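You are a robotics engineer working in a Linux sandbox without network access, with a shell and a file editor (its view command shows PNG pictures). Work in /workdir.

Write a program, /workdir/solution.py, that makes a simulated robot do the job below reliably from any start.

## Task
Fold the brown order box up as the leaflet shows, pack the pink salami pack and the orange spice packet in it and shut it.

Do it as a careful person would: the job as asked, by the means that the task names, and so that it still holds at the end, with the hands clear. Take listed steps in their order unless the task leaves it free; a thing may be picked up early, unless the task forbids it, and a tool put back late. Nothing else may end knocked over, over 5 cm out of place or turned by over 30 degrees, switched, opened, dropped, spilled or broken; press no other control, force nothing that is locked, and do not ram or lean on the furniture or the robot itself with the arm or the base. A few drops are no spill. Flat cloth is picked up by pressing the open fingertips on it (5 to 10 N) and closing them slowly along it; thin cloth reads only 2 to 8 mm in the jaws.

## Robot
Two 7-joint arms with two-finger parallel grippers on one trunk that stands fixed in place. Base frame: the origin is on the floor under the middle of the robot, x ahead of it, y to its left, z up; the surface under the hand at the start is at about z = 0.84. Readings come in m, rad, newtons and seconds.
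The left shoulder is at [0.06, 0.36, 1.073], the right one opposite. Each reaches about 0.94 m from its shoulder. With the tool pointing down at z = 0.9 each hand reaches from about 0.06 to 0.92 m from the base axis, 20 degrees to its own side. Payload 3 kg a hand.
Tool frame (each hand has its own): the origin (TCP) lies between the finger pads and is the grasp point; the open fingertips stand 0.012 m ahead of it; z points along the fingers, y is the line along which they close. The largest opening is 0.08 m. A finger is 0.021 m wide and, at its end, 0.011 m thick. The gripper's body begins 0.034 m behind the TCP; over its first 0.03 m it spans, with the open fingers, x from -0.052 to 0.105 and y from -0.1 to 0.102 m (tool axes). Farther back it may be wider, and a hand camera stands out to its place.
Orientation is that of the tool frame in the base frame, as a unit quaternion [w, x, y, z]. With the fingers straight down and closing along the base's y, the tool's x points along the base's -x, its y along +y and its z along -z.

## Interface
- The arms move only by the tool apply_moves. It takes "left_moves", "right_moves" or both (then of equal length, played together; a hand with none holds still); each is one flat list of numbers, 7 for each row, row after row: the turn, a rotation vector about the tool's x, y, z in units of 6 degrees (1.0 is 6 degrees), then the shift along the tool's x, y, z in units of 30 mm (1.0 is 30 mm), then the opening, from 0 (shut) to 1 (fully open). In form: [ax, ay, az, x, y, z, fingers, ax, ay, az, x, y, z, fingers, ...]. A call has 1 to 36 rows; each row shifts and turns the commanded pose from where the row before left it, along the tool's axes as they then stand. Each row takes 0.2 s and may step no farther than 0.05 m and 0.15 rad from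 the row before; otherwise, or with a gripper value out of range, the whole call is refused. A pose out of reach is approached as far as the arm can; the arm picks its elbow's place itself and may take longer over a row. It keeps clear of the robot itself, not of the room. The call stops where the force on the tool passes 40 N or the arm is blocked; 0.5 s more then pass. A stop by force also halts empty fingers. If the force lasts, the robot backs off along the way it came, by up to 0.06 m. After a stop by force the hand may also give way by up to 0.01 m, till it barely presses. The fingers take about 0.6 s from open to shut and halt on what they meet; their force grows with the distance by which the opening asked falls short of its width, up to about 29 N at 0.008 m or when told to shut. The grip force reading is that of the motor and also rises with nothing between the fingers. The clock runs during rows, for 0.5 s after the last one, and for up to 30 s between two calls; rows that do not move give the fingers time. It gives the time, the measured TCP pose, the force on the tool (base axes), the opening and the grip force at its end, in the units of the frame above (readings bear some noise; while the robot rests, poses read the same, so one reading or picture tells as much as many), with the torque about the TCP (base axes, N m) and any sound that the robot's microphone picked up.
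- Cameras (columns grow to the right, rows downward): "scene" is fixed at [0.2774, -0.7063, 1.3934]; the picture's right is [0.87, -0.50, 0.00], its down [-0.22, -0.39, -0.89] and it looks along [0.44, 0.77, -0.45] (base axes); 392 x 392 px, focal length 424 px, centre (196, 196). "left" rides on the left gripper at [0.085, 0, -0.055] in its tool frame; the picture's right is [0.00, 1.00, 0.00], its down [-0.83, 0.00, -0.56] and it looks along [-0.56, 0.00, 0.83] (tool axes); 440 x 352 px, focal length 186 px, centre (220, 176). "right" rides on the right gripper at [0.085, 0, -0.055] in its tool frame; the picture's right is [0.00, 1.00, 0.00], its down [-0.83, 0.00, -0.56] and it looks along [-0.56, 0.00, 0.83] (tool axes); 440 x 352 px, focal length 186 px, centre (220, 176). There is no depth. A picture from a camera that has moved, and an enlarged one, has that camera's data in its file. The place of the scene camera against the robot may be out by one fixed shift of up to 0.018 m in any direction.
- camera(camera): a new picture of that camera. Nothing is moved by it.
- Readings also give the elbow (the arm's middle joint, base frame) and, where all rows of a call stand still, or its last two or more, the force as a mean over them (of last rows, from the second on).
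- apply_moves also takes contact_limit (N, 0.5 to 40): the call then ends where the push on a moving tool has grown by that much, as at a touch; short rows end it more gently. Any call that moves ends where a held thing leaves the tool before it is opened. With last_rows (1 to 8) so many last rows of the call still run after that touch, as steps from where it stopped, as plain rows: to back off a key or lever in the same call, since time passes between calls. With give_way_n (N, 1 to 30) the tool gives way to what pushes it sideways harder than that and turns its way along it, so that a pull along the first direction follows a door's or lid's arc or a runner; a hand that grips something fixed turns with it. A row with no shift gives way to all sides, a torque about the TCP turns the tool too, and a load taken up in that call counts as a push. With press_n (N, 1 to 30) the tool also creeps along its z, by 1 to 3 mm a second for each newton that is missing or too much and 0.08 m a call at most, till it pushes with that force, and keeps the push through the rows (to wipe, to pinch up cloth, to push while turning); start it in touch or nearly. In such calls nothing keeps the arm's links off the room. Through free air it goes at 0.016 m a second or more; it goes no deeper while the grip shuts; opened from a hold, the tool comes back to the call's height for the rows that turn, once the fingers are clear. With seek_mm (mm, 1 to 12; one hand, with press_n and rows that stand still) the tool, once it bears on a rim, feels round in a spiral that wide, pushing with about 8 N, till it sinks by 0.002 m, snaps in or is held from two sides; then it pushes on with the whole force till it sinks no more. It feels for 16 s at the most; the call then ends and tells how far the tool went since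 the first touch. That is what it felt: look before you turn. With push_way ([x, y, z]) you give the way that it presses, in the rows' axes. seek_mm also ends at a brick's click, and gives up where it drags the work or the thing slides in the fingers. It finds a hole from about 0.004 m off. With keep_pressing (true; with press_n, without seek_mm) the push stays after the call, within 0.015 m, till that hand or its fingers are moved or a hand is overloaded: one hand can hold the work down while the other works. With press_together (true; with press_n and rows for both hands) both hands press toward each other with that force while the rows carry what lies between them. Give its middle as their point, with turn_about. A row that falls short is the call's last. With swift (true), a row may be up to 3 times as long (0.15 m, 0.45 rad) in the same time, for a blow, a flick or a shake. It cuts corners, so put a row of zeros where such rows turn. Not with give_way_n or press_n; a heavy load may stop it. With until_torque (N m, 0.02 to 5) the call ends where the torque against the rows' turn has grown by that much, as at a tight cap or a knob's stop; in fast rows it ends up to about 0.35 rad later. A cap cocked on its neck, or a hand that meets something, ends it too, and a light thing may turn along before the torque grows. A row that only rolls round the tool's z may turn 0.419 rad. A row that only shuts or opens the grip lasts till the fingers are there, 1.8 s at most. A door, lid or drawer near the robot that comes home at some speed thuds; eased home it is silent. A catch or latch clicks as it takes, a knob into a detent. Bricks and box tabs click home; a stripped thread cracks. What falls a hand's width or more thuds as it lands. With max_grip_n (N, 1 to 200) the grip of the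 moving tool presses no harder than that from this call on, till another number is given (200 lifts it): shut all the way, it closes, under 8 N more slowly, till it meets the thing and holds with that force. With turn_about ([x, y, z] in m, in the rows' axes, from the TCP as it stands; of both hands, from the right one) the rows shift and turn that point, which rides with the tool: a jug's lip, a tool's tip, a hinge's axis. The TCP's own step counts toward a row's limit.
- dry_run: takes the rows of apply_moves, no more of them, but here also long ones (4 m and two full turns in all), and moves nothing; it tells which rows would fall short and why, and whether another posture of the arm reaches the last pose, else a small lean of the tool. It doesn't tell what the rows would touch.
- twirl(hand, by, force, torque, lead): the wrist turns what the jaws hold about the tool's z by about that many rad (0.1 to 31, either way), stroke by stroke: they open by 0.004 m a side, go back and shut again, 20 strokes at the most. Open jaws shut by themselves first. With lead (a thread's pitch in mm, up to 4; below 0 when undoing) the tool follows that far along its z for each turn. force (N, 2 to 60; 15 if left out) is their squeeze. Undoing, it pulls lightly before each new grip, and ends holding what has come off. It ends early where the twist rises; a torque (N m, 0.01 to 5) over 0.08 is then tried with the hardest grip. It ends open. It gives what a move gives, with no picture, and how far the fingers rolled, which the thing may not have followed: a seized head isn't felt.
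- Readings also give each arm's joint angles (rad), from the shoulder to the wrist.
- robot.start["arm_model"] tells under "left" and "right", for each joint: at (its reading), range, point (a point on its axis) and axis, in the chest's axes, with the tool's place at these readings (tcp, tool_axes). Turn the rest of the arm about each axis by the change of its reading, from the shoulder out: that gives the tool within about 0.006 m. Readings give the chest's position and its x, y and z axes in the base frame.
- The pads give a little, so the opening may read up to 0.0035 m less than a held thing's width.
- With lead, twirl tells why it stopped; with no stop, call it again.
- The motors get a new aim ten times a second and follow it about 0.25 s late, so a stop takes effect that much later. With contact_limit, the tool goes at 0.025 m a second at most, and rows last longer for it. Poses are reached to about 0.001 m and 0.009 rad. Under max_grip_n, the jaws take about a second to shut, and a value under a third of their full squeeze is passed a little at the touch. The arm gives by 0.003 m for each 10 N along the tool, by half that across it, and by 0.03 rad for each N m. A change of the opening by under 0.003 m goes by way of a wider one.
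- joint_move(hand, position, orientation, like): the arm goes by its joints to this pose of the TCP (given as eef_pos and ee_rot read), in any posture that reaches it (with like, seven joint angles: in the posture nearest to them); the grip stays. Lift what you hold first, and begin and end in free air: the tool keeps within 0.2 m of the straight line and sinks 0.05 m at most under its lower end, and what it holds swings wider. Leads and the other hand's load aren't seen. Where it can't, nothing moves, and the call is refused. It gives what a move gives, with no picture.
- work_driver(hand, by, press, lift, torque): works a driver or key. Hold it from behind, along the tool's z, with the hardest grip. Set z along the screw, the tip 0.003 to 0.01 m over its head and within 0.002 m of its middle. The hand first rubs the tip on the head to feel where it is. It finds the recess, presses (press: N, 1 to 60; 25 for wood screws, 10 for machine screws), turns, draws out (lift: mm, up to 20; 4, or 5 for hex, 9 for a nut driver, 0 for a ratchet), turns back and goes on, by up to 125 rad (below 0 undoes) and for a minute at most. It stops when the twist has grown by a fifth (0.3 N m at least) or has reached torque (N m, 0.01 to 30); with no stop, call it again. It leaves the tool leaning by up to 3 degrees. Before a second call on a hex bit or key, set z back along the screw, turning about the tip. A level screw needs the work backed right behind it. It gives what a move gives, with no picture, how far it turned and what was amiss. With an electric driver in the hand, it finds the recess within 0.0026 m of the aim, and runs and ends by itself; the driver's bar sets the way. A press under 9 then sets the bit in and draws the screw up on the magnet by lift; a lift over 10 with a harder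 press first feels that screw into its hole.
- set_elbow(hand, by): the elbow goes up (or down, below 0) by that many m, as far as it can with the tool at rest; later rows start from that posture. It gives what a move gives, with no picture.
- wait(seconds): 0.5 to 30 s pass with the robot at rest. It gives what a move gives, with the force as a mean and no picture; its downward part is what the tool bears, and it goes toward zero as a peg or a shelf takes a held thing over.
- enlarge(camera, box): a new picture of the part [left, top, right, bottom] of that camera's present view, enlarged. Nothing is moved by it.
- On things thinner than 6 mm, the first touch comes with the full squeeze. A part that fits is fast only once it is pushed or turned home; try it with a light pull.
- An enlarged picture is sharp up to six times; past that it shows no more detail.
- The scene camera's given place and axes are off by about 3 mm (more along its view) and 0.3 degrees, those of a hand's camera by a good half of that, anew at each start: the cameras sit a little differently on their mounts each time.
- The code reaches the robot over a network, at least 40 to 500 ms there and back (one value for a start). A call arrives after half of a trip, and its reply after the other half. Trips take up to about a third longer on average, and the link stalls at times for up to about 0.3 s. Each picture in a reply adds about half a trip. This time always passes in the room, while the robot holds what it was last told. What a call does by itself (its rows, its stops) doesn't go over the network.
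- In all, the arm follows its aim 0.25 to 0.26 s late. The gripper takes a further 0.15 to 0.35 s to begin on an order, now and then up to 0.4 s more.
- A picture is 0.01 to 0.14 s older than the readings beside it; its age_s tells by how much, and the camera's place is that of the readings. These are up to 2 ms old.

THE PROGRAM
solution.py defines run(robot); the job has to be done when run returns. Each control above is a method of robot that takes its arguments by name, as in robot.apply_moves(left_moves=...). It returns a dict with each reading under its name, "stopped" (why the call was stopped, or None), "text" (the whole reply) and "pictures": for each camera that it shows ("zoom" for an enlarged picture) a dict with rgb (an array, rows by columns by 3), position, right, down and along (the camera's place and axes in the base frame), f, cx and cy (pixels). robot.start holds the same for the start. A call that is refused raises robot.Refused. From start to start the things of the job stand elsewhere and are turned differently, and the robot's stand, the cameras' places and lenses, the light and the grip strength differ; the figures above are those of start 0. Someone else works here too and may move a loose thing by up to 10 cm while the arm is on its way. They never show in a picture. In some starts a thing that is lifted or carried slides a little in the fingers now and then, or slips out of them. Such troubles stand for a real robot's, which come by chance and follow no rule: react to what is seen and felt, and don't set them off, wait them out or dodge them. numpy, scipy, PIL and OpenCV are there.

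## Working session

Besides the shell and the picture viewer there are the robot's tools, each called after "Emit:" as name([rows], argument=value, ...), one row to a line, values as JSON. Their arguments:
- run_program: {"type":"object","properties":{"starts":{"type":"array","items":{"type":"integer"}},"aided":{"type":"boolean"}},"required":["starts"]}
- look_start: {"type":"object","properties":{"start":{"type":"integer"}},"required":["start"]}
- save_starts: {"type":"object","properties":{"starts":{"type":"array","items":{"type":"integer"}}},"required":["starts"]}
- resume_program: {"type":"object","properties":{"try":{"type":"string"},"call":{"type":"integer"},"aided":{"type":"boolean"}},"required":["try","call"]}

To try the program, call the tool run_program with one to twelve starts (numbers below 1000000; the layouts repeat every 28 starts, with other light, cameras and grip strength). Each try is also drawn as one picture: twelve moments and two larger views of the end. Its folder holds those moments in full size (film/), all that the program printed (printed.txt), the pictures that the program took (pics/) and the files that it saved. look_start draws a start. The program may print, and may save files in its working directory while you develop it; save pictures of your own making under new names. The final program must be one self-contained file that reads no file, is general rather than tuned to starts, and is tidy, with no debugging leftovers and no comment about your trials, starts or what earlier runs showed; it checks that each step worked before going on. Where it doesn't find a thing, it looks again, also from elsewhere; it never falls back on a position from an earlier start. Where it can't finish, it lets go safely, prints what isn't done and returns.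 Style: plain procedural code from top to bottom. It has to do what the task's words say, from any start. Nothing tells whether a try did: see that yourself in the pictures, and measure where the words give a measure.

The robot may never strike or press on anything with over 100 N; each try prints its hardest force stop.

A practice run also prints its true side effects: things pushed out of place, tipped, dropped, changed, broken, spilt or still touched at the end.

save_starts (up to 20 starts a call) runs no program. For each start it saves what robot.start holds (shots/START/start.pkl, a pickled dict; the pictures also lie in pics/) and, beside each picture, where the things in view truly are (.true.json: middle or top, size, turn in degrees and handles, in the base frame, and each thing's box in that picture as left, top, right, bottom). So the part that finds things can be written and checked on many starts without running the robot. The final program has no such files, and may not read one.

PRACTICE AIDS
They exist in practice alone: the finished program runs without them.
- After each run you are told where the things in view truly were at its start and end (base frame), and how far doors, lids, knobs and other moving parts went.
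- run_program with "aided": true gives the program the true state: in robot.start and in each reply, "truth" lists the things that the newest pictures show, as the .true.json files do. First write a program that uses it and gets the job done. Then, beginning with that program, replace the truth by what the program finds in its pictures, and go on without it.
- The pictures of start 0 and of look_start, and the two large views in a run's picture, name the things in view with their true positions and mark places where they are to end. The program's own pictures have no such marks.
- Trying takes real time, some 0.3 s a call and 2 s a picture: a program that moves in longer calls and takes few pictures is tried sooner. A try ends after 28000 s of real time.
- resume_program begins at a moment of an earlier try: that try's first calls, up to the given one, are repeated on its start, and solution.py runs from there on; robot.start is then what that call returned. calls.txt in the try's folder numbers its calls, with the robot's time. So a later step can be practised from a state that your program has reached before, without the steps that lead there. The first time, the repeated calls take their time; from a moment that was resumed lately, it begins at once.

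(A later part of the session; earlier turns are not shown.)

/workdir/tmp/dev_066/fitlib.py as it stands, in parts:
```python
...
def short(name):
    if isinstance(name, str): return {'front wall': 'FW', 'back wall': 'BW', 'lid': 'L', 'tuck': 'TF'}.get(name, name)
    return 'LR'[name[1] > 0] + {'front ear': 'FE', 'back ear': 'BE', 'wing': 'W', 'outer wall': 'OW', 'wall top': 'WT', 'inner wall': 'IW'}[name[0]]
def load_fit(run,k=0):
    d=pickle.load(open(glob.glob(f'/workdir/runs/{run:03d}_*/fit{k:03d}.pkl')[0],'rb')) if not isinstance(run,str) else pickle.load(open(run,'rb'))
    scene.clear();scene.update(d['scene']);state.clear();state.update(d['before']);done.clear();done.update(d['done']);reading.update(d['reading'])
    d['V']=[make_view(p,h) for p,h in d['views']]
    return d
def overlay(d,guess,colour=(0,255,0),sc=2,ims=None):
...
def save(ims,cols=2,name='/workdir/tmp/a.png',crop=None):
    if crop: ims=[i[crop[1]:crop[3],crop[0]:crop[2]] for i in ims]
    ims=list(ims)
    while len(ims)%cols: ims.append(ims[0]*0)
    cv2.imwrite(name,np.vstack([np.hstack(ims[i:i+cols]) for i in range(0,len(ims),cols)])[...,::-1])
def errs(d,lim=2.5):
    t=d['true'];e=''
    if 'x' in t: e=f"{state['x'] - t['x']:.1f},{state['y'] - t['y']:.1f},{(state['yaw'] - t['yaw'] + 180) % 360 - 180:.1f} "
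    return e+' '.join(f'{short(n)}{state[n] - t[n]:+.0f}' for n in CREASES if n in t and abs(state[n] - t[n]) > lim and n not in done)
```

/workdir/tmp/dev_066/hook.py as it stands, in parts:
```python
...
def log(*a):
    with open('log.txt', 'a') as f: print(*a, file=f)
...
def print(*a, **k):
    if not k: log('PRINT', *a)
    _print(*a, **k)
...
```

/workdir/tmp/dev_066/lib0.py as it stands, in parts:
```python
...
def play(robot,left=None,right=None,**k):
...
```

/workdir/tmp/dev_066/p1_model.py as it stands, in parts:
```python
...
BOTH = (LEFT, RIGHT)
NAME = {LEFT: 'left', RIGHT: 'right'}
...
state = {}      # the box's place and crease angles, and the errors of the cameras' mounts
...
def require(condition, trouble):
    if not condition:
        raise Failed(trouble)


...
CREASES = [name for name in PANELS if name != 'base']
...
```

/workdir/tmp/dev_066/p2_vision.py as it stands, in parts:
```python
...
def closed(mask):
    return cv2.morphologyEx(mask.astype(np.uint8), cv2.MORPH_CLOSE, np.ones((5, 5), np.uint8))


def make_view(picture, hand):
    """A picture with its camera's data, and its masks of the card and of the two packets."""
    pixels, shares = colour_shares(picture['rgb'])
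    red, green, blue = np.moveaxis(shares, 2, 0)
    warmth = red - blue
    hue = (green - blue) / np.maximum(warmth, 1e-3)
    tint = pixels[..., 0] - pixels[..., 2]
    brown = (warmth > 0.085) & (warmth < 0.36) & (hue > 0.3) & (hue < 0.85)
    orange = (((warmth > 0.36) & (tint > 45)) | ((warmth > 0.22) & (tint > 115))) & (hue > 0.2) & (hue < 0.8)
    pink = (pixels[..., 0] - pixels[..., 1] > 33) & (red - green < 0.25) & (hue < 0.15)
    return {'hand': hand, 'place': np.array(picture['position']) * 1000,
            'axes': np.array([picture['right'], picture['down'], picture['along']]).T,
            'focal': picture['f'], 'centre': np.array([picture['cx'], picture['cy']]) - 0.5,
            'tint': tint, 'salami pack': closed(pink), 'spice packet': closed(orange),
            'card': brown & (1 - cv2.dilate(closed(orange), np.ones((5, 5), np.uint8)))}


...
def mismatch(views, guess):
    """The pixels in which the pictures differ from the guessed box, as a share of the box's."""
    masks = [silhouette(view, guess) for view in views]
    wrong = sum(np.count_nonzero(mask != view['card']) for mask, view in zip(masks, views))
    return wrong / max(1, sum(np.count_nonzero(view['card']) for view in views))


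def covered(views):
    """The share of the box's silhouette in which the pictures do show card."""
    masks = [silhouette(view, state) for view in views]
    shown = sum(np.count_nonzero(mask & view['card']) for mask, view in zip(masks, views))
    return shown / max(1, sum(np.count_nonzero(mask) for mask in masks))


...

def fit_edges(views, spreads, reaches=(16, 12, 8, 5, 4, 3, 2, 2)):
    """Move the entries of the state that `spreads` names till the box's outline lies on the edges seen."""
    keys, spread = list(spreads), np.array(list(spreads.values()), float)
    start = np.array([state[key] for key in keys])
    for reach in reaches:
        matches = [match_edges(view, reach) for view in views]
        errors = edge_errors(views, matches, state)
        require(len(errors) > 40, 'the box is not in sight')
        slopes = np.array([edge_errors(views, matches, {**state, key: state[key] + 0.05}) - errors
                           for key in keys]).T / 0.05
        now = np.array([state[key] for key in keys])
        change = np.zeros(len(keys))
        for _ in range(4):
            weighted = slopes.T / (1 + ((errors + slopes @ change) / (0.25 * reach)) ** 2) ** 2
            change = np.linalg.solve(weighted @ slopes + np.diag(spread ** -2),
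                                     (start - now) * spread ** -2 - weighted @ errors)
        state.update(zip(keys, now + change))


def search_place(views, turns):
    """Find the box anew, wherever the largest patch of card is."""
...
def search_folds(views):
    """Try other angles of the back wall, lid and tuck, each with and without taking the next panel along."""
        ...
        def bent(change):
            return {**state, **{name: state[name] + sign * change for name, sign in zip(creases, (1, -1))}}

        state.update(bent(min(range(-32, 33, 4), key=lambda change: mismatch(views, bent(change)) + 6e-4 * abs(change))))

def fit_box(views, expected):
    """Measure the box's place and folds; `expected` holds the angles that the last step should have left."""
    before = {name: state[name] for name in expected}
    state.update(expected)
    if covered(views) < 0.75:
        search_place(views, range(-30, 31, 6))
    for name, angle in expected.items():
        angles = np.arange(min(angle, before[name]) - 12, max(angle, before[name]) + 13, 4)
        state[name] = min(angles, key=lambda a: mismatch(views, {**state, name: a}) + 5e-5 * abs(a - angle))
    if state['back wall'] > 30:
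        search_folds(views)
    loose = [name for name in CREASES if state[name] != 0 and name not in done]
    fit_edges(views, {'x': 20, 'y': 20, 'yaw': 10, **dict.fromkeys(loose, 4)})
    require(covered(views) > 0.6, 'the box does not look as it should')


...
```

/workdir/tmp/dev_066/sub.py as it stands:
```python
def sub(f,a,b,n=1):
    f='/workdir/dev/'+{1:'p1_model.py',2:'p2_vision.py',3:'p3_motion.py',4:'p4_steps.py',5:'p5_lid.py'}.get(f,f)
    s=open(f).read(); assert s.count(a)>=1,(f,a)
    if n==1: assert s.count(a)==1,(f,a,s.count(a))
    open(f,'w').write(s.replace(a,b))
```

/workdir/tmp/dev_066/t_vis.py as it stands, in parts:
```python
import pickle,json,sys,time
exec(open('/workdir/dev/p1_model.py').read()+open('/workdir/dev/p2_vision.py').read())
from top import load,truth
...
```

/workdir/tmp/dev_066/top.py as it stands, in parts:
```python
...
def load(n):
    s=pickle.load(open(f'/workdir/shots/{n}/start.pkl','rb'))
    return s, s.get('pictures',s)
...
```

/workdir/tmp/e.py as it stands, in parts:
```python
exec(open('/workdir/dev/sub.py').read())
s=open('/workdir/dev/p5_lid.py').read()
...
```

```bash
cd /workdir; for s in 6 17 22 0; do echo "## $s"; grep -B1 "swing_to" runs/065_start$s/log.txt | grep -v "^--" | sed -E 's/\|.*//; s/ F-?[0-9].* q/ q/' | cut -c1-100 | head -44; done | head -130
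```

```text
## 6
 116 go_near:529 R 433,-588,291.7 q-1.0,-0.6,0.5,2.4,0.2,1.3,-0.6 
 118 swing_to:468 R 434,-587,288.2 q-0.4,-0.5,-0.0,2.4,-0.0,1.2,-0.4 
 131 go_near:529 R 118,-42,229.8 q0.2,0.5,0.5,1.4,-0.3,1.1,0.1 
 133 swing_to:468 R 60,-20,149.9 q0.0,0.7,0.8,1.7,-0.8,0.6,0.5 
 208 turn_up_front_wall:899 R 179,30,347.5 q-0.4,0.7,1.3,1.4,-0.4,1.3,-0.7 
 210 swing_to:468 R 69,-128,121.6 q0.6,0.5,0.5,2.2,-2.3,1.4,1.0 
 669 go_near:529 L -177,19,349.8 q-0.6,0.0,0.5,1.7,0.4,1.4,-1.7 
 671 swing_to:468 L -177,21,348.6 q1.6,-0.2,-1.6,1.8,0.2,1.4,-1.6 
 690 go_near:529 L -177,20,348.0 q1.6,-0.2,-1.6,1.7,0.2,1.4,-1.6 
 692 swing_to:468 L -176,20,348.0 q1.6,-0.2,-1.6,1.7,0.2,1.4,-1.6 
 725 go_near:529 L -177,19,348.4 q1.6,-0.2,-1.6,1.8,0.2,1.4,-1.6 
 727 swing_to:468 L -177,20,347.9 q1.6,-0.2,-1.6,1.8,0.1,1.4,-1.6 
 742 go_near:529 L -177,20,348.6 q1.6,-0.2,-1.6,1.8,0.1,1.4,-1.6 
 744 swing_to:468 L -177,20,348.6 q1.6,-0.3,-1.6,1.8,0.1,1.4,-1.6 
 757 go_near:529 L -176,20,348.1 q1.6,-0.3,-1.5,1.8,0.1,1.4,-1.6 
 759 swing_to:468 L -177,20,347.7 q1.6,-0.3,-1.5,1.8,0.1,1.4,-1.5 
 781 go_near:529 L -176,19,347.8 q1.6,-0.4,-1.5,1.8,-0.1,1.4,-1.4 
 783 swing_to:468 L -176,20,347.7 q1.6,-0.4,-1.5,1.8,-0.1,1.4,-1.4 
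 790 go_near:529 L -176,20,348.0 q1.6,-0.4,-1.5,1.8,-0.1,1.4,-1.4 
 792 swing_to:468 L -176,20,348.2 q1.6,-0.4,-1.5,1.8,-0.1,1.4,-1.4 
 805 go_near:529 L -177,20,347.7 q1.6,-0.4,-1.5,1.7,-0.1,1.4,-1.4 
 807 swing_to:468 L -176,19,348.1 q1.6,-0.4,-1.5,1.7,-0.1,1.4,-1.4 
 829 go_near:529 L -176,20,350.7 q1.6,-0.3,-1.5,1.7,0.0,1.4,-1.5 
 831 swing_to:468 L -176,20,348.4 q1.6,-0.3,-1.5,1.7,0.0,1.4,-1.5 
 838 go_near:529 L -177,20,348.8 q1.6,-0.3,-1.6,1.7,0.0,1.4,-1.5 
 840 swing_to:468 L -177,20,347.8 q1.6,-0.4,-1.5,1.7,0.0,1.4,-1.5 
 853 go_near:529 L -176,20,348.0 q1.6,-0.4,-1.5,1.7,0.0,1.4,-1.5 
 855 swing_to:468 L -176,20,348.2 q1.6,-0.4,-1.5,1.7,-0.0,1.4,-1.5 
## 17
 84 go_near:529 R 449,-561,290.5 q-0.8,-0.5,0.4,2.4,0.2,1.3,-0.6 
 86 swing_to:468 R 450,-561,287.9 q-0.4,-0.5,-0.0,2.4,-0.0,1.2,-0.4 
 99 go_near:529 R 119,-41,227.4 q0.2,0.5,0.5,1.5,-0.2,1.1,0.1 
 101 swing_to:468 R 60,-19,150.2 q-0.1,0.7,0.9,1.7,-0.8,0.7,0.6 
 178 turn_up_front_wall:899 R 178,20,349.8 q-0.5,0.7,1.5,1.4,-0.5,1.3,-0.7 
 180 swing_to:468 R 70,-129,121.2 q0.6,0.4,0.5,2.3,-2.3,1.4,1.1 
## 22
 101 go_near:529 R -8,-82,287.7 q0.6,0.5,0.5,1.3,-0.4,1.1,0.5 
 103 swing_to:468 R -9,-81,287.1 q0.6,0.5,0.6,1.3,-0.4,1.2,0.5 
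 112 go_near:529 R 541,-623,291.7 q-0.9,-0.5,0.4,2.4,0.2,1.3,-0.6 
 114 swing_to:468 R 542,-620,287.9 q-0.4,-0.5,0.0,2.4,0.0,1.2,-0.4 
 127 go_near:529 R 122,-45,233.1 q0.4,0.6,0.6,1.3,-0.4,1.2,0.3 
 129 swing_to:468 R 60,-20,150.2 q0.2,0.8,0.8,1.5,-0.9,0.8,0.6 
 204 turn_up_front_wall:899 R 177,19,347.3 q-0.1,0.7,1.3,1.3,-0.5,1.3,-0.6 
 206 swing_to:468 R 69,-130,122.2 q1.0,0.6,0.3,1.9,-2.1,1.4,1.0 
 641 go_near:529 L -177,21,348.5 q1.9,0.1,-2.1,1.8,0.5,1.5,-1.9 
 643 swing_to:468 L -176,20,348.2 q1.0,-0.2,-1.1,1.9,0.2,1.4,-1.7 
 669 go_near:529 L -176,18,351.2 q1.0,-0.2,-1.1,1.9,0.2,1.4,-1.7 
 671 swing_to:468 L -176,20,348.5 q1.0,-0.2,-1.1,1.9,0.2,1.4,-1.7 
 690 go_near:529 L -177,20,347.8 q1.0,-0.2,-1.1,1.9,0.2,1.4,-1.7 
 692 swing_to:468 L -176,20,348.3 q1.0,-0.2,-1.1,1.9,0.2,1.4,-1.7 
 719 go_near:529 L -177,20,348.6 q1.0,-0.2,-1.1,1.9,0.2,1.4,-1.7 
 721 swing_to:468 L -177,20,348.5 q1.0,-0.2,-1.1,1.9,0.2,1.4,-1.7 
 733 go_near:529 R 62,-85,246.9 q0.6,0.6,0.4,1.2,-0.4,1.6,-0.6 
 735 swing_to:468 R 65,-80,243.0 q0.5,0.6,0.7,1.2,-0.5,1.7,-0.5 
 738 go_near:529 L -177,20,348.1 q1.0,-0.2,-1.1,1.9,0.2,1.4,-1.7 
 740 swing_to:468 L -177,20,348.3 q1.0,-0.2,-1.1,1.9,0.2,1.4,-1.7 
 753 go_near:529 L -177,20,347.5 q1.0,-0.2,-1.1,1.9,0.2,1.4,-1.7 
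 755 swing_to:468 L -177,20,348.1 q1.0,-0.2,-1.1,1.9,0.2,1.4,-1.7 
 777 go_near:529 L -176,20,352.9 q0.8,-0.1,-0.9,1.8,0.3,1.4,-1.7 
 779 swing_to:468 L -176,20,348.9 q1.0,-0.2,-1.1,1.9,0.2,1.4,-1.7 
 786 go_near:529 L -176,20,348.4 q1.0,-0.2,-1.1,1.9,0.2,1.4,-1.7 
 788 swing_to:468 L -177,20,348.4 q1.0,-0.2,-1.1,1.9,0.2,1.4,-1.7 
 801 go_near:529 L -177,20,348.4 q1.0,-0.2,-1.1,1.9,0.2,1.4,-1.7 
 803 swing_to:468 L -177,19,349.0 q1.0,-0.2,-1.1,1.9,0.2,1.4,-1.7 
 825 go_near:529 L -174,20,349.3 q1.1,-0.2,-1.1,1.9,0.2,1.4,-1.6 
 827 swing_to:468 L -177,20,347.9 q1.1,-0.2,-1.2,1.9,0.2,1.4,-1.7 
 834 go_near:529 L -176,20,348.5 q1.1,-0.2,-1.2,1.9,0.2,1.4,-1.7 
 836 swing_to:468 L -176,20,347.8 q1.0,-0.2,-1.1,1.9,0.2,1.4,-1.7 
 849 go_near:529 L -176,19,347.5 q1.0,-0.2,-1.1,1.9,0.2,1.4,-1.7 
 851 swing_to:468 L -176,20,348.1 q1.0,-0.2,-1.1,1.9,0.2,1.4,-1.7 
 867 go_near:529 L -177,18,345.7 q1.1,-0.3,-1.2,1.9,0.1,1.4,-1.6 
 869 swing_to:468 L -176,20,347.9 q1.1,-0.3,-1.2,1.9,0.1,1.4,-1.6 
## 0
 124 go_near:529 R 549,-564,291.0 q-0.8,-0.5,0.4,2.4,0.2,1.3,-0.6 
 126 swing_to:468 R 553,-562,288.0 q-0.4,-0.5,0.0,2.4,0.0,1.2,-0.4 
 139 go_near:529 R 118,-43,225.7 q0.3,0.5,0.6,1.4,-0.4,1.1,0.3 
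 141 swing_to:468 R 61,-20,150.3 q0.3,0.6,0.6,1.6,-0.7,0.6,0.6 
 218 turn_up_front_wall:899 R 178,23,348.7 q-0.3,0.5,1.2,1.5,-0.2,1.2,-0.7 
 220 swing_to:468 R 68,-128,121.9 q0.8,0.5,0.5,2.1,-2.2,1.4,1.0 
```

```bash
cd /workdir; cat dev/fitlib.py; cat dev/t_fit.py
```

```text
import sys,time,glob,pickle
exec(''.join(open(f).read()+'\n' for f in sorted(glob.glob('/workdir/dev/p[1-2]_*.py'))))
def short(name):
    if isinstance(name, str): return {'front wall': 'FW', 'back wall': 'BW', 'lid': 'L', 'tuck': 'TF'}.get(name, name)
    return 'LR'[name[1] > 0] + {'front ear': 'FE', 'back ear': 'BE', 'wing': 'W', 'outer wall': 'OW', 'wall top': 'WT', 'inner wall': 'IW'}[name[0]]
def load_fit(run,k=0):
    d=pickle.load(open(glob.glob(f'/workdir/runs/{run:03d}_*/fit{k:03d}.pkl')[0],'rb')) if not isinstance(run,str) else pickle.load(open(run,'rb'))
    scene.clear();scene.update(d['scene']);state.clear();state.update(d['before']);done.clear();done.update(d['done']);reading.update(d['reading'])
    d['V']=[make_view(p,h) for p,h in d['views']]
    return d
def overlay(d,guess,colour=(0,255,0),sc=2,ims=None):
    out=[]
    for i,(v,(p,h)) in enumerate(zip(d['V'],d['views'])):
        im=cv2.resize(p['rgb'],None,fx=sc,fy=sc,interpolation=cv2.INTER_CUBIC) if ims is None else ims[i]
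        if guess:
          for name,(axes,origin) in panel_frames(guess).items():
            o=PANELS[name][3]; c=project(v,np.c_[o,np.full(len(o),1.5)]@axes.T+origin,guess)
            cv2.polylines(im,[np.round(((c+.5)*sc-.5)*8).astype(np.int32)],True,colour,1,cv2.LINE_AA,3)
        out.append(im)
    return out
def save(ims,cols=2,name='/workdir/tmp/a.png',crop=None):
    if crop: ims=[i[crop[1]:crop[3],crop[0]:crop[2]] for i in ims]
    ims=list(ims)
    while len(ims)%cols: ims.append(ims[0]*0)
    cv2.imwrite(name,np.vstack([np.hstack(ims[i:i+cols]) for i in range(0,len(ims),cols)])[...,::-1])
def errs(d,lim=2.5):
    t=d['true'];e=''
    if 'x' in t: e=f"{state['x'] - t['x']:.1f},{state['y'] - t['y']:.1f},{(state['yaw'] - t['yaw'] + 180) % 360 - 180:.1f} "
    return e+' '.join(f'{short(n)}{state[n] - t[n]:+.0f}' for n in CREASES if n in t and abs(state[n] - t[n]) > lim and n not in done)
"""t_fit.py GLOB... : refit saved fits, print errors (old | new)"""
exec(open('/workdir/dev/fitlib.py').read())
for g in sys.argv[1:]:
  for f in sorted(glob.glob(f'/workdir/runs/{g}*/fit*.pkl')):
    d=load_fit(f,0); state.update(d['after']); old=errs(d); state.update(d['before']); t0=time.time()
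    if not any(abs(d['true'].get(n,0))>5 for n in CREASES): continue
    try: fit_box(d['V'],*d['args']); new=errs(d)
    except Failed as e: new='FAILED '+str(e)
    print(f.split('/')[-2][:12],f[-7:-4],''.join(NAME[v['hand']][0] for v in d['V']),(d['step'] or '')[:14],'|',old,'=>',new,f'{time.time()-t0:.1f}s')
```

```bash
cd /workdir; python3 - <<'E'
exec(open('dev/fitlib.py').read())
ims=[]
for f in ('066_start9/fit027','066_start9/fit029'):
    d=load_fit(f'/workdir/runs/{f}.pkl')
    o=overlay(d,d['after'],sc=2)
    o=overlay(d,{**d['after'],**{k:v for k,v in d['true'].items() if k!='tilt'}},(0,0,255),ims=o)
    for im,v in zip(o,d['V']):
        ims.append(im[120:560,220:660]); m=cv2.resize(v['card'].astype(np.uint8)*255,None,fx=2,fy=2,interpolation=cv2.INTER_NEAREST)[120:560,220:660]; ims.append(np.dstack([m]*3))
    print(d['args'],{short(k):round(d['before'][k]) for k in CREASES})
save(ims,4)
E
```

```text
({},) {'FW': 87, 'BW': 82, 'L': -37, 'TF': 46, 'LFE': 90, 'LBE': 90, 'LW': 89, 'LOW': 90, 'LWT': 90, 'LIW': 90, 'RFE': 90, 'RBE': 90, 'RW': 90, 'ROW': 90, 'RWT': 90, 'RIW': 90}
({'lid': 38, 'tuck': 48},) {'FW': 100, 'BW': 100, 'L': -35, 'TF': 75, 'LFE': 90, 'LBE': 90, 'LW': 89, 'LOW': 90, 'LWT': 90, 'LIW': 90, 'RFE': 90, 'RBE': 90, 'RW': 90, 'ROW': 90, 'RWT': 90, 'RIW': 90}
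```

View /workdir/tmp/a.png

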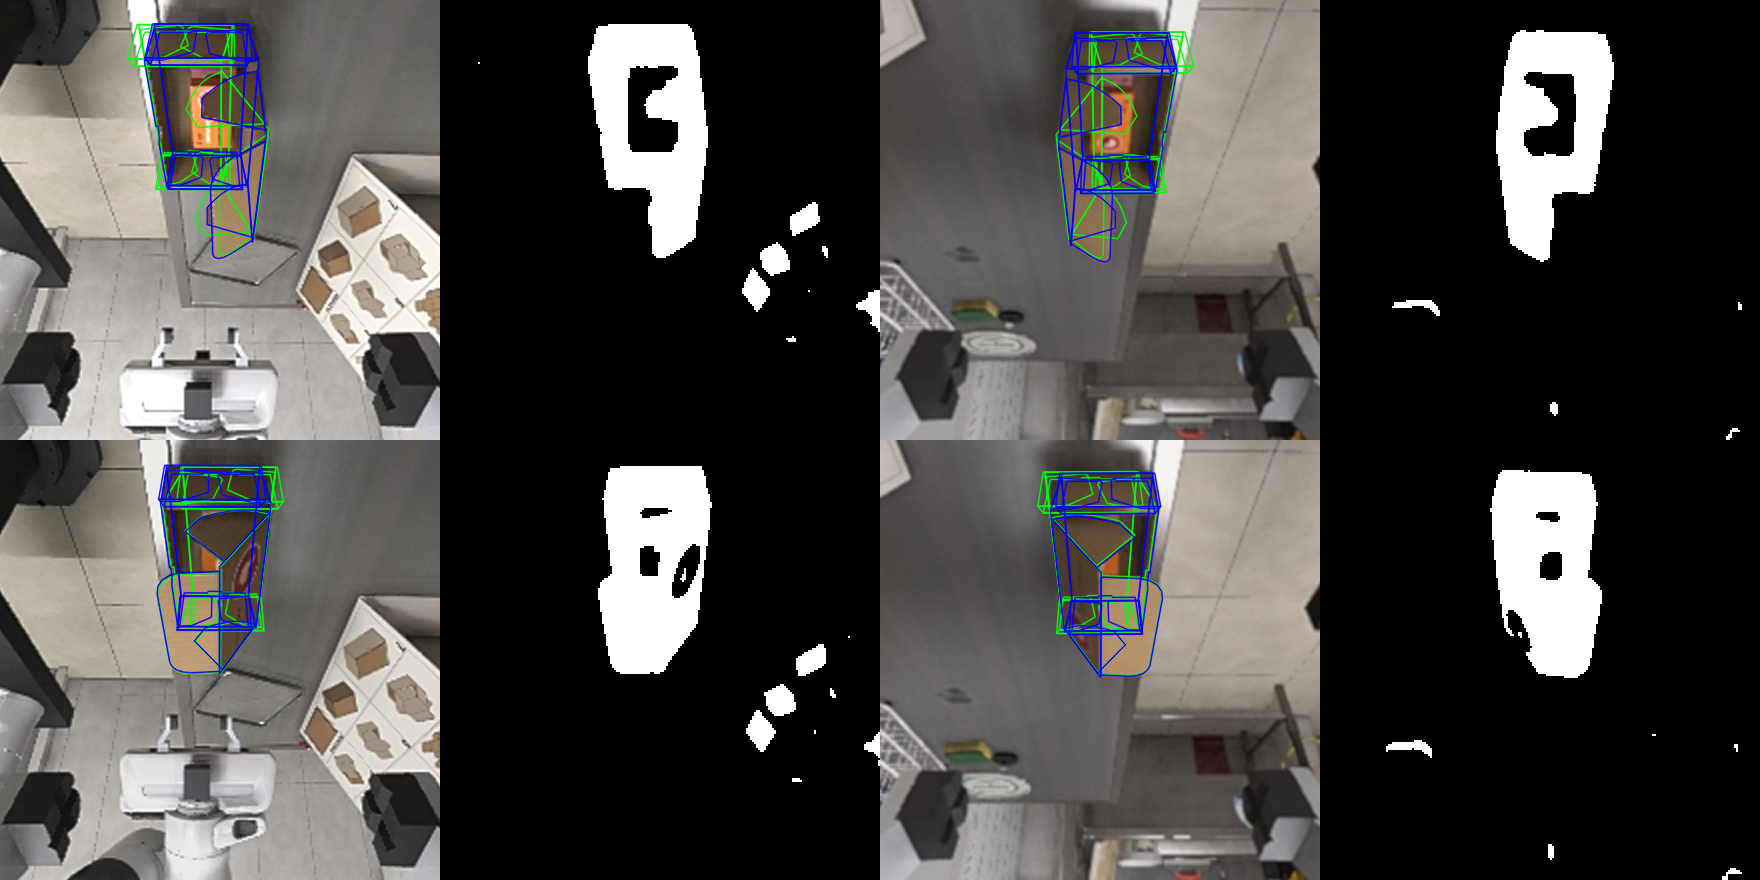

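```bash
cd /workdir; nproc; free -g | head -2; cat > dev/t_all.py <<'E'
"""t_all.py GLOB... : refit saved fits in parallel; list the bad ones (old => new)"""
exec(open('/workdir/dev/fitlib.py').read())
from multiprocessing import Pool
cv2.setNumThreads(1)
def bad(d):
    t=d['true']; s=0
    if 'x' in t: s=max(np.hypot(state['x']-t['x'],state['y']-t['y'])/4.5, abs((state['yaw']-t['yaw']+180)%360-180)/2)
    for n,l in (('back wall',6),('front wall',6),('tuck',10)):
        if n in t: s=max(s,abs(state[n]-t[n])/l)
    if 'lid' in t and 'back wall' in t: s=max(s,abs(state['lid']+state['back wall']-t['lid']-t['back wall'])/6)
    return s
def one(f):
    d=load_fit(f,0)
    if not any(abs(d['true'].get(n,0))>5 for n in CREASES): return None
    state.update(d['after']); old=errs(d,4); so=bad(d); state.update(d['before']); t0=time.time()
    try: fit_box(d['V'],*d['args']); new=errs(d,4); sn=bad(d)
    except Failed as e: new='FAILED '+str(e); sn=9
    return so,sn,f"{f.split('/')[-2][:12]} {f[-7:-4]} {''.join(NAME[v['hand']][0] for v in d['V'])} {(d['step'] or '')[:14]} | {old} => {new} cov{covered(d['V']):.2f} {time.time()-t0:.1f}s"
fs=[f for g in sys.argv[1:] for f in sorted(glob.glob(f'/workdir/runs/{g}/fit*.pkl'))]
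with Pool() as p: R=[r for r in p.map(one,fs,4) if r]
for so,sn,t in R:
    if max(so,sn)>1: print(f'{so:.1f} {sn:.1f}',t)
print(len(R),'fits; bad old',sum(r[0]>1 for r in R),'new',sum(r[1]>1 for r in R),'mean',np.mean([r[:2] for r in R],0))
E
python3 - <<'E'
exec(open('/workdir/dev/sub.py').read())
sub(2,'''def make_view(picture, hand):''','''def with_warm_holes(mask, tint):
    """The mask of the card, with the print on it and the packets in it."""
    count, holes, stats, _ = cv2.connectedComponentsWithStats(1 - mask, connectivity=4)
    area = stats[:, cv2.CC_STAT_AREA]
    warm = np.bincount(holes.ravel(), tint.ravel(), count) > 25 * area
    return mask | (warm & (area < mask.size / 10))[holes]


def make_view(picture, hand):''') if 'def make_view' in open('/workdir/dev/p2_vision.py').read() else None
E
grep -n "def make_view" dev/p*.py; cat dev/sub.py
```

```text
2
               total        used        free      shared  buff/cache   available
Mem:               3           0           3           0           0           3
dev/p2_vision.py:26:def make_view(picture, hand):
def sub(f,a,b,n=1):
    f='/workdir/dev/'+{1:'p1_model.py',2:'p2_vision.py',3:'p3_motion.py',4:'p4_steps.py',5:'p5_lid.py'}.get(f,f)
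    s=open(f).read(); assert s.count(a)>=1,(f,a)
    if n==1: assert s.count(a)==1,(f,a,s.count(a))
    open(f,'w').write(s.replace(a,b))
```

```bash
cd /workdir; python3 - <<'E'
exec(open('/workdir/dev/sub.py').read())
sub(2,'''    return {'hand': hand, 'place': np.array(picture['position']) * 1000,''','''    card = brown & (1 - cv2.dilate(closed(orange), np.ones((5, 5), np.uint8)))
    return {'hand': hand, 'place': np.array(picture['position']) * 1000,''')
sub(2,'''            'tint': tint, 'salami pack': closed(pink), 'spice packet': closed(orange),
            'card': brown & (1 - cv2.dilate(closed(orange), np.ones((5, 5), np.uint8)))}''','''            'tint': tint, 'card': with_warm_holes(card, tint), 'salami pack': closed(pink), 'spice packet': closed(orange)}''')
sub(2,'''def fit_edges(views,''','''def within_limits(guess):
    """Once both side walls are locked, the front and the back wall have little play."""
    if any(('inner wall', side) not in done for side in BOTH):
        return guess
    return {**guess, **{name: np.clip(guess[name], 80, 92) for name in ('front wall', 'back wall')}}


def fit_edges(views,''')
sub(2,'''        state.update(zip(keys, now + change))
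''','''        state.update(within_limits({**state, **dict(zip(keys, now + change))}))
''')
sub(2,'''            return {**state, **{name: state[name] + sign * change for name, sign in zip(creases, (1, -1))}}
''','''            return within_limits({**state, **{name: state[name] + sign * change for name, sign in zip(creases, (1, -1))}})
''')
sub(2,'''def fit_box(views, expected):
    """Measure the box's place and folds; `expected` holds the angles that the last step should have left."""
    before = {name: state[name] for name in expected}
    state.update(expected)
    if covered(views) < 0.75:
        search_place(views, range(-30, 31, 6))
    for name, angle in expected.items():
        angles = np.arange(min(angle, before[name]) - 12, max(angle, before[name]) + 13, 4)
        state[name] = min(angles, key=lambda a: mismatch(views, {**state, name: a}) + 5e-5 * abs(a - angle))
    if state['back wall'] > 30:
        search_folds(views)
    loose = [name for name in CREASES if state[name] != 0 and name not in done]
    fit_edges(views, {'x': 20, 'y': 20, 'yaw': 10, **dict.fromkeys(loose, 4)})
    require(covered(views) > 0.6, 'the box does not look as it should')
''','''def fit_folds(views, expected, before):
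    """Fit the box to the pictures from about its present place; gives the mismatch that is left."""
    for name, angle in expected.items():
        angles = np.arange(min(angle, before[name]) - 12, max(angle, before[name]) + 13, 4)
        state[name] = min(angles, key=lambda a: mismatch(views, {**state, name: a}) + 5e-5 * abs(a - angle))
    if state['back wall'] > 30:
        search_folds(views)
    loose = [name for name in CREASES if state[name] != 0 and name not in done]
    fit_edges(views, {'x': 20, 'y': 20, 'yaw': 10, **dict.fromkeys(loose, 4)})
    return mismatch(views, state)


def fit_box(views, expected):
    """Measure the box's place and folds; `expected` holds the angles that the last step should have left."""
    before, fits = dict(state), []
    state.update(expected)
    in_doubt = covered(views) < 0.8
    with suppress(Failed):
        fits.append((fit_folds(views, expected, before), dict(state)))
    if in_doubt or not fits:
        state.update({**before, **expected})
        search_place(views, range(-30, 31, 6))
        fits.append((fit_folds(views, expected, before) + 0.01, dict(state)))
    state.update(min(fits, key=lambda fit: fit[0])[1])
    require(covered(views) > 0.6, 'the box does not look as it should')
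''')
E
time timeout 570 python3 dev/t_all.py "066_*" | cut -c1-200
```

```text
1.1 1.1 066_start13 041 lr shut_lid | L-6 => L-6 cov0.95 3.3s
1.0 1.0 066_start16 030 lr shut_lid | -0.2,-1.2,0.2 L-6 => -0.2,-1.2,0.2 L-6 cov0.96 2.9s
3.8 0.2 066_start2 027 lr bring_lid_over | -0.5,-0.7,0.1 BW+23 L-39 TF+20 => -0.6,-0.7,0.1  cov0.94 5.2s
4.0 0.2 066_start2 028 lr bring_lid_over | 2.3,-0.7,0.2 BW+24 L-39 TF+17 => -0.6,-0.7,0.1  cov0.94 2.1s
5.1 0.2 066_start2 029 lr bring_lid_over | 13.2,-0.6,-0.2 FW-14 BW+31 L-43 TF+22 => -0.6,-0.1,-0.1  cov0.95 2.0s
1.1 1.1 066_start2 030 lr shut_lid | FW-7 TF-11 => FW-6 TF-11 cov0.92 3.0s
1.2 1.2 066_start2 032 lr shut_lid | L-7 => L-7 cov0.95 2.4s
1.6 1.6 066_start23 018 l build_left_sid | 4.2,6.1,-0.2 BW+4 => 4.2,6.1,-0.2 BW+4 cov0.94 1.2s
1.0 1.0 066_start23 029 lr shut_lid | -0.5,1.7,0.1 L-5 => -0.5,1.7,0.0 L-5 cov0.95 2.8s
1.1 1.1 066_start5 030 lr shut_lid | L-6 => L-6 cov0.94 3.2s
4.0 0.4 066_start9 027 lr bring_lid_over | -15.6,-1.1,-0.1 FW+15 BW+17 L-41 TF+17 => 1.6,-0.7,-0.1  cov0.94 7.1s
3.8 0.4 066_start9 028 lr bring_lid_over | -13.1,-0.8,-0.1 FW+13 BW+18 L-41 TF+20 => 1.7,-0.4,-0.2  cov0.94 2.7s
3.6 1.6 066_start9 029 lr bring_lid_over | 16.3,-1.1,0.1 FW-14 BW+15 L-15 => 1.9,-1.4,0.0 TF+16 cov0.93 7.0s
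237 fits; bad old 13 new 8 mean [0.47387171 0.37405768]
real	4m1.330s
user	7m27.751s
sys	0m9.290s
```

```bash
cd /workdir; grep -E "FIT1[5-9]|FIT2[0-1]" runs/066_start23/log.txt | cut -c1-200; python3 - <<'E'
exec(open('dev/fitlib.py').read())
ims=[]
for f in ('066_start23/fit018',):
    d=load_fit(f'/workdir/runs/{f}.pkl')
    o=overlay(d,d['after'],sc=3)
    o=overlay(d,{**d['after'],**{k:v for k,v in d['true'].items() if k!='tilt'}},(0,0,255),sc=3,ims=o)
    for im,v in zip(o,d['V']):
        ims.append(im[100:850,330:1000]); m=cv2.resize(v['card'].astype(np.uint8)*255,None,fx=3,fy=3,interpolation=cv2.INTER_NEAREST)[100:850,330:1000]; ims.append(np.dstack([m]*3))
    print(d['args'],{short(k):round(d['before'][k]) for k in CREASES},d['true'])
save(ims,2)
E
```

```text
 FIT15 lr 658,65,-89.9 FW=82 BW=82 L=-49 LFE=-7 cov0.94 mis0.25 3.3s || err -0.4,0.3,0.1 LFE+3
 FIT16 l 658,66,-89.7 FW=90 BW=81 L=-47 LFE=-8 cov0.94 mis0.15 2.0s || err -1.0,0.9,0.3 
 FIT17 l 661,65,-89.7 FW=88 BW=83 L=-49 LFE=84 LBE=80 cov0.94 mis0.15 1.9s || err 1.1,1.3,0.3 LFE-7
 FIT18 l 665,69,-90.2 FW=85 BW=86 L=-50 TF=-1 LFE=85 LBE=80 LOW=44 LWT=34 cov0.94 mis0.18 1.1s || err 4.2,6.1,-0.2 FW-3 BW+4
 FIT19 lr 661,65,-89.8 FW=87 BW=83 L=-49 TF=-1 cov0.96 mis0.25 2.1s || err 0.6,0.4,0.2 
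 FIT20 r 660,65,-89.6 FW=88 BW=81 L=-47 TF=-2 cov0.92 mis0.36 0.7s || err -0.1,0.5,0.4 
 FIT21 lr 662,65,-89.2 FW=88 BW=82 L=-44 RW=96 cov0.96 mis0.26 2.4s || err 0.2,0.3,-0.2 RW+4
({('outer wall', -1): 46, ('wall top', -1): 33},) {'FW': 88, 'BW': 83, 'L': -49, 'TF': 0, 'LFE': 85, 'LBE': 80, 'LW': 0, 'LOW': 0, 'LWT': 0, 'LIW': 0, 'RFE': 90, 'RBE': 90, 'RW': 0, 'ROW': 90, 'RWT': 90, 'RIW': 90} {'x': np.float64(660.6), 'y': np.float64(63.4), 'yaw': -90.0, 'tilt': 0, 'front wall': 87.6, 'back wall': 82.0, 'lid': -48.7, ('front ear', -1): 91.3, ('back ear', -1): 81.3, ('outer wall', -1): 45.1, ('wall top', -1): 35.6, ('back ear', 1): 89.3, ('wing', 1): -0.4, ('outer wall', 1): 89.5, ('wall top', 1): 89.3, ('inner wall', 1): 90.1}
```

View /workdir/tmp/a.png

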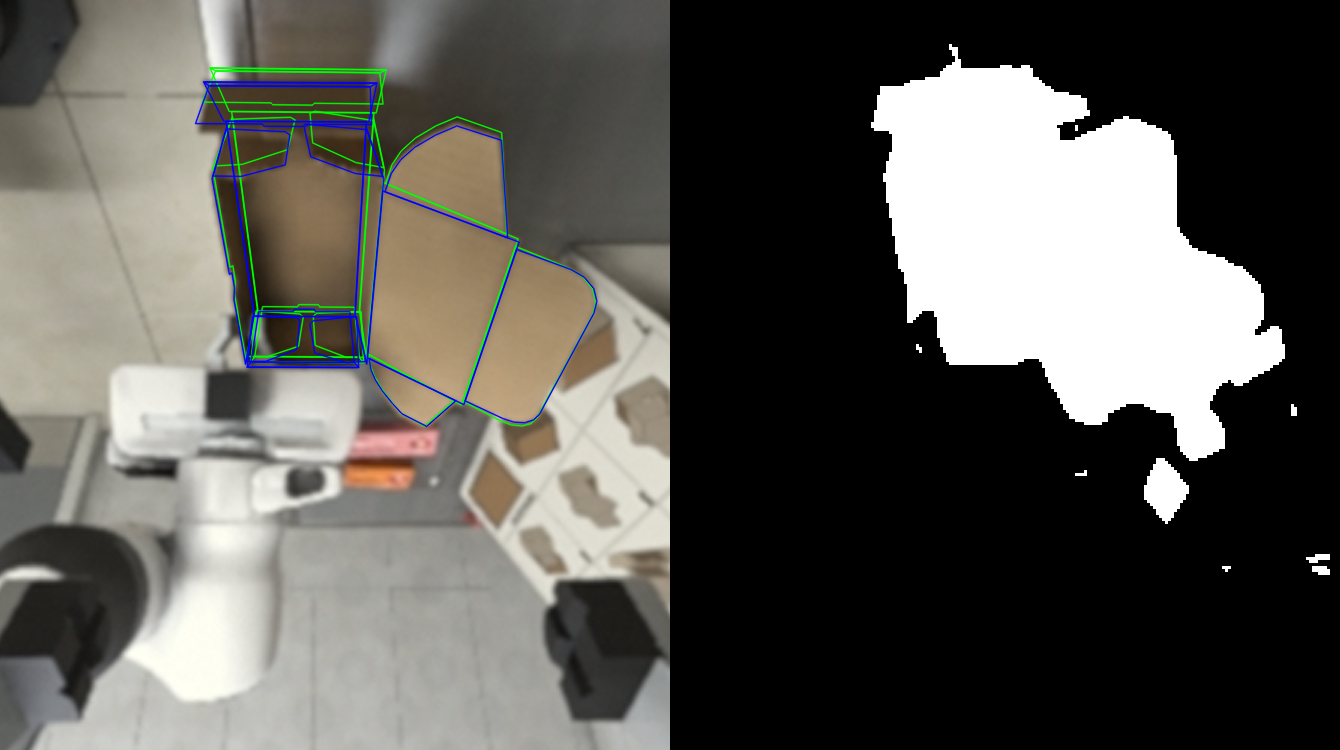

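```bash
cd /workdir; python3 - <<'E'
import glob,pickle,numpy as np
for f in sorted(glob.glob('/workdir/runs/06[56]_*/fit*.pkl')):
    p=pickle.load(open(f,'rb'))
    if p['args'] and any(isinstance(k,tuple) and k[0]=='outer wall' for k in p['args'][0]) and 'x' in p['true']:
        t=p['true']; print(f[14:25],p['step'][6:11],'before',np.round([p['before'][k]-t[k] for k in ('x','y','yaw')],1),'after',np.round([p['after'][k]-t[k] for k in ('x','y','yaw')],1))
E
```

```text
065_start0/ right before [ 1.5 -0.4  0.3] after [ 2.2 -0.4  0.5]
065_start0/ left_ before [ 2.2 -1.4  0.4] after [5.  1.7 0. ]
065_start14 right before [ 0.5 -0.9  0.4] after [ 1.1 -0.8  0.5]
065_start14 left_ before [1.2 0.9 0.3] after [0.4 0.7 0.4]
065_start17 right before [ 1.1 -1.4  0.5] after [ 2.2 -1.8  0.6]
065_start17 left_ before [ 0.4 -3.1 -0.3] after [ 2.5  0.6 -0.3]
065_start21 right before [ 0.8 -2.6  0.5] after [ 0.8 -2.1  0.3]
065_start21 left_ before [ 0.6 -1.8  0.4] after [ 0.2 -1.4  0.6]
065_start22 right before [-1.2  1.   0. ] after [-0.6  1.1  0.2]
065_start22 left_ before [ 1.1 -0.   0.4] after [1.7 1.9 0.2]
065_start23 right before [-0.5  0.8 -0.6] after [ 0.5  0.3 -0.1]
065_start23 left_ before [0.9 0.1 0.9] after [4.2 3.4 0.4]
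065_start6/ right before [-0.2 -0.1 -0.3] after [ 0.4 -0.2 -0.1]
065_start6/ left_ before [-0.4  0.5  0.1] after [ 1.1  2.2 -0.2]
065_start7/ right before [ 1.5 -2.  -0.1] after [ 2.8 -2.4  0.2]
065_start7/ left_ before [ 0.8 -1.6 -0.1] after [ 1.   0.3 -0.3]
065_start8/ right before [ 0.3 -0.1  0.7] after [ 0.9 -0.9  1. ]
065_start8/ left_ before [1.5 0.6 0.9] after [3.1 1.2 0.8]
066_start10 right before [ 0.  -2.3  0.4] after [ 1.1 -2.2  0.4]
066_start10 right before [ 0.1 -2.4  0.4] after [ 0.9 -2.2  0.6]
066_start10 right before [ 0.4 -2.6  0.4] after [ 0.8 -1.6  0.3]
066_start13 right before [ 0.1 -0.7 -0.2] after [ 1.2 -0.  -0. ]
066_start13 left_ before [0.9 1.  0.4] after [1.  1.6 0.4]
066_start16 right before [-0.2 -0.6 -0.2] after [ 0.9 -0.9  0. ]
066_start16 left_ before [-0.4  1.1  0.1] after [-1.9  1.5  0.1]
066_start17 right before [ 0.5 -1.4  0.1] after [ 2.1 -2.1  0.3]
066_start17 left_ before [ 0.6 -0.6  0.2] after [2.3 0.8 0. ]
066_start2/ right before [-0.8 -1.1 -0.3] after [-0.9 -1.2 -0.3]
066_start2/ left_ before [-1.3 -1.2 -0.1] after [ 1.6  0.8 -0. ]
066_start23 right before [-0.   0.3 -0.3] after [ 0.   0.4 -0.3]
066_start23 left_ before [0.9 1.7 0.3] after [ 4.2  6.1 -0.2]
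066_start26 right before [ 0.9 -0.4 -0.4] after [ 2.2 -1.4 -0.2]
066_start26 left_ before [1.9 1.  0. ] after [ 0.7  2.4 -0.3]
066_start4/ right before [ 0.5  1.5 -0.2] after [ 0.5  1.6 -0.2]
066_start4/ left_ before [0.9 0.9 0.4] after [ 0.7  2.9 -0. ]
066_start5/ right before [ 1.4 -0.5  0. ] after [ 1.8 -0.6  0.1]
066_start5/ left_ before [ 2.2 -1.6  0.7] after [ 3.3 -0.2  0.4]
066_start9/ right before [ 0.8 -1.7  0.4] after [ 0.6 -0.8  0.2]
066_start9/ left_ before [ 1.6 -0.8  0.4] after [3.4 0.2 0.3]
```

```bash
cd /workdir; python3 - <<'E'
import glob,pickle,re,numpy as np
D=[]
for d in sorted(glob.glob('/workdir/runs/066_*')):
    L=open(d+'/log.txt').read().split('\n')
    for i,l in enumerate(L):
        m=re.match(r' FIT(\d+) ',l)
        g=re.match(r' \d+ go_near:\d+ ([LR]) (-?\d+),(-?\d+),([\d.]+)',L[i-1]) if m else None
        if g:
            p=pickle.load(open(d+f'/fit{int(m[1]):03d}.pkl','rb')); r=p['reading'][-1 if g[1]=='L' else 1]
            z=(r['place']+12*r['axes'][:,2])[2]-p['scene']['height']; D.append((z-float(g[4]),z))
D=np.array(D); print(len(D),np.percentile(np.abs(D[:,0]),[50,90,99,100])); w=D[D[:,1]>340,1]; print(np.percentile(w,[1,10,50,90,99]))
E
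```

```text
368 [0.00549157 0.02456841 0.04293196 0.04912899]
[345.92489079 347.30024937 348.30051741 349.59259167 353.29318268]
```

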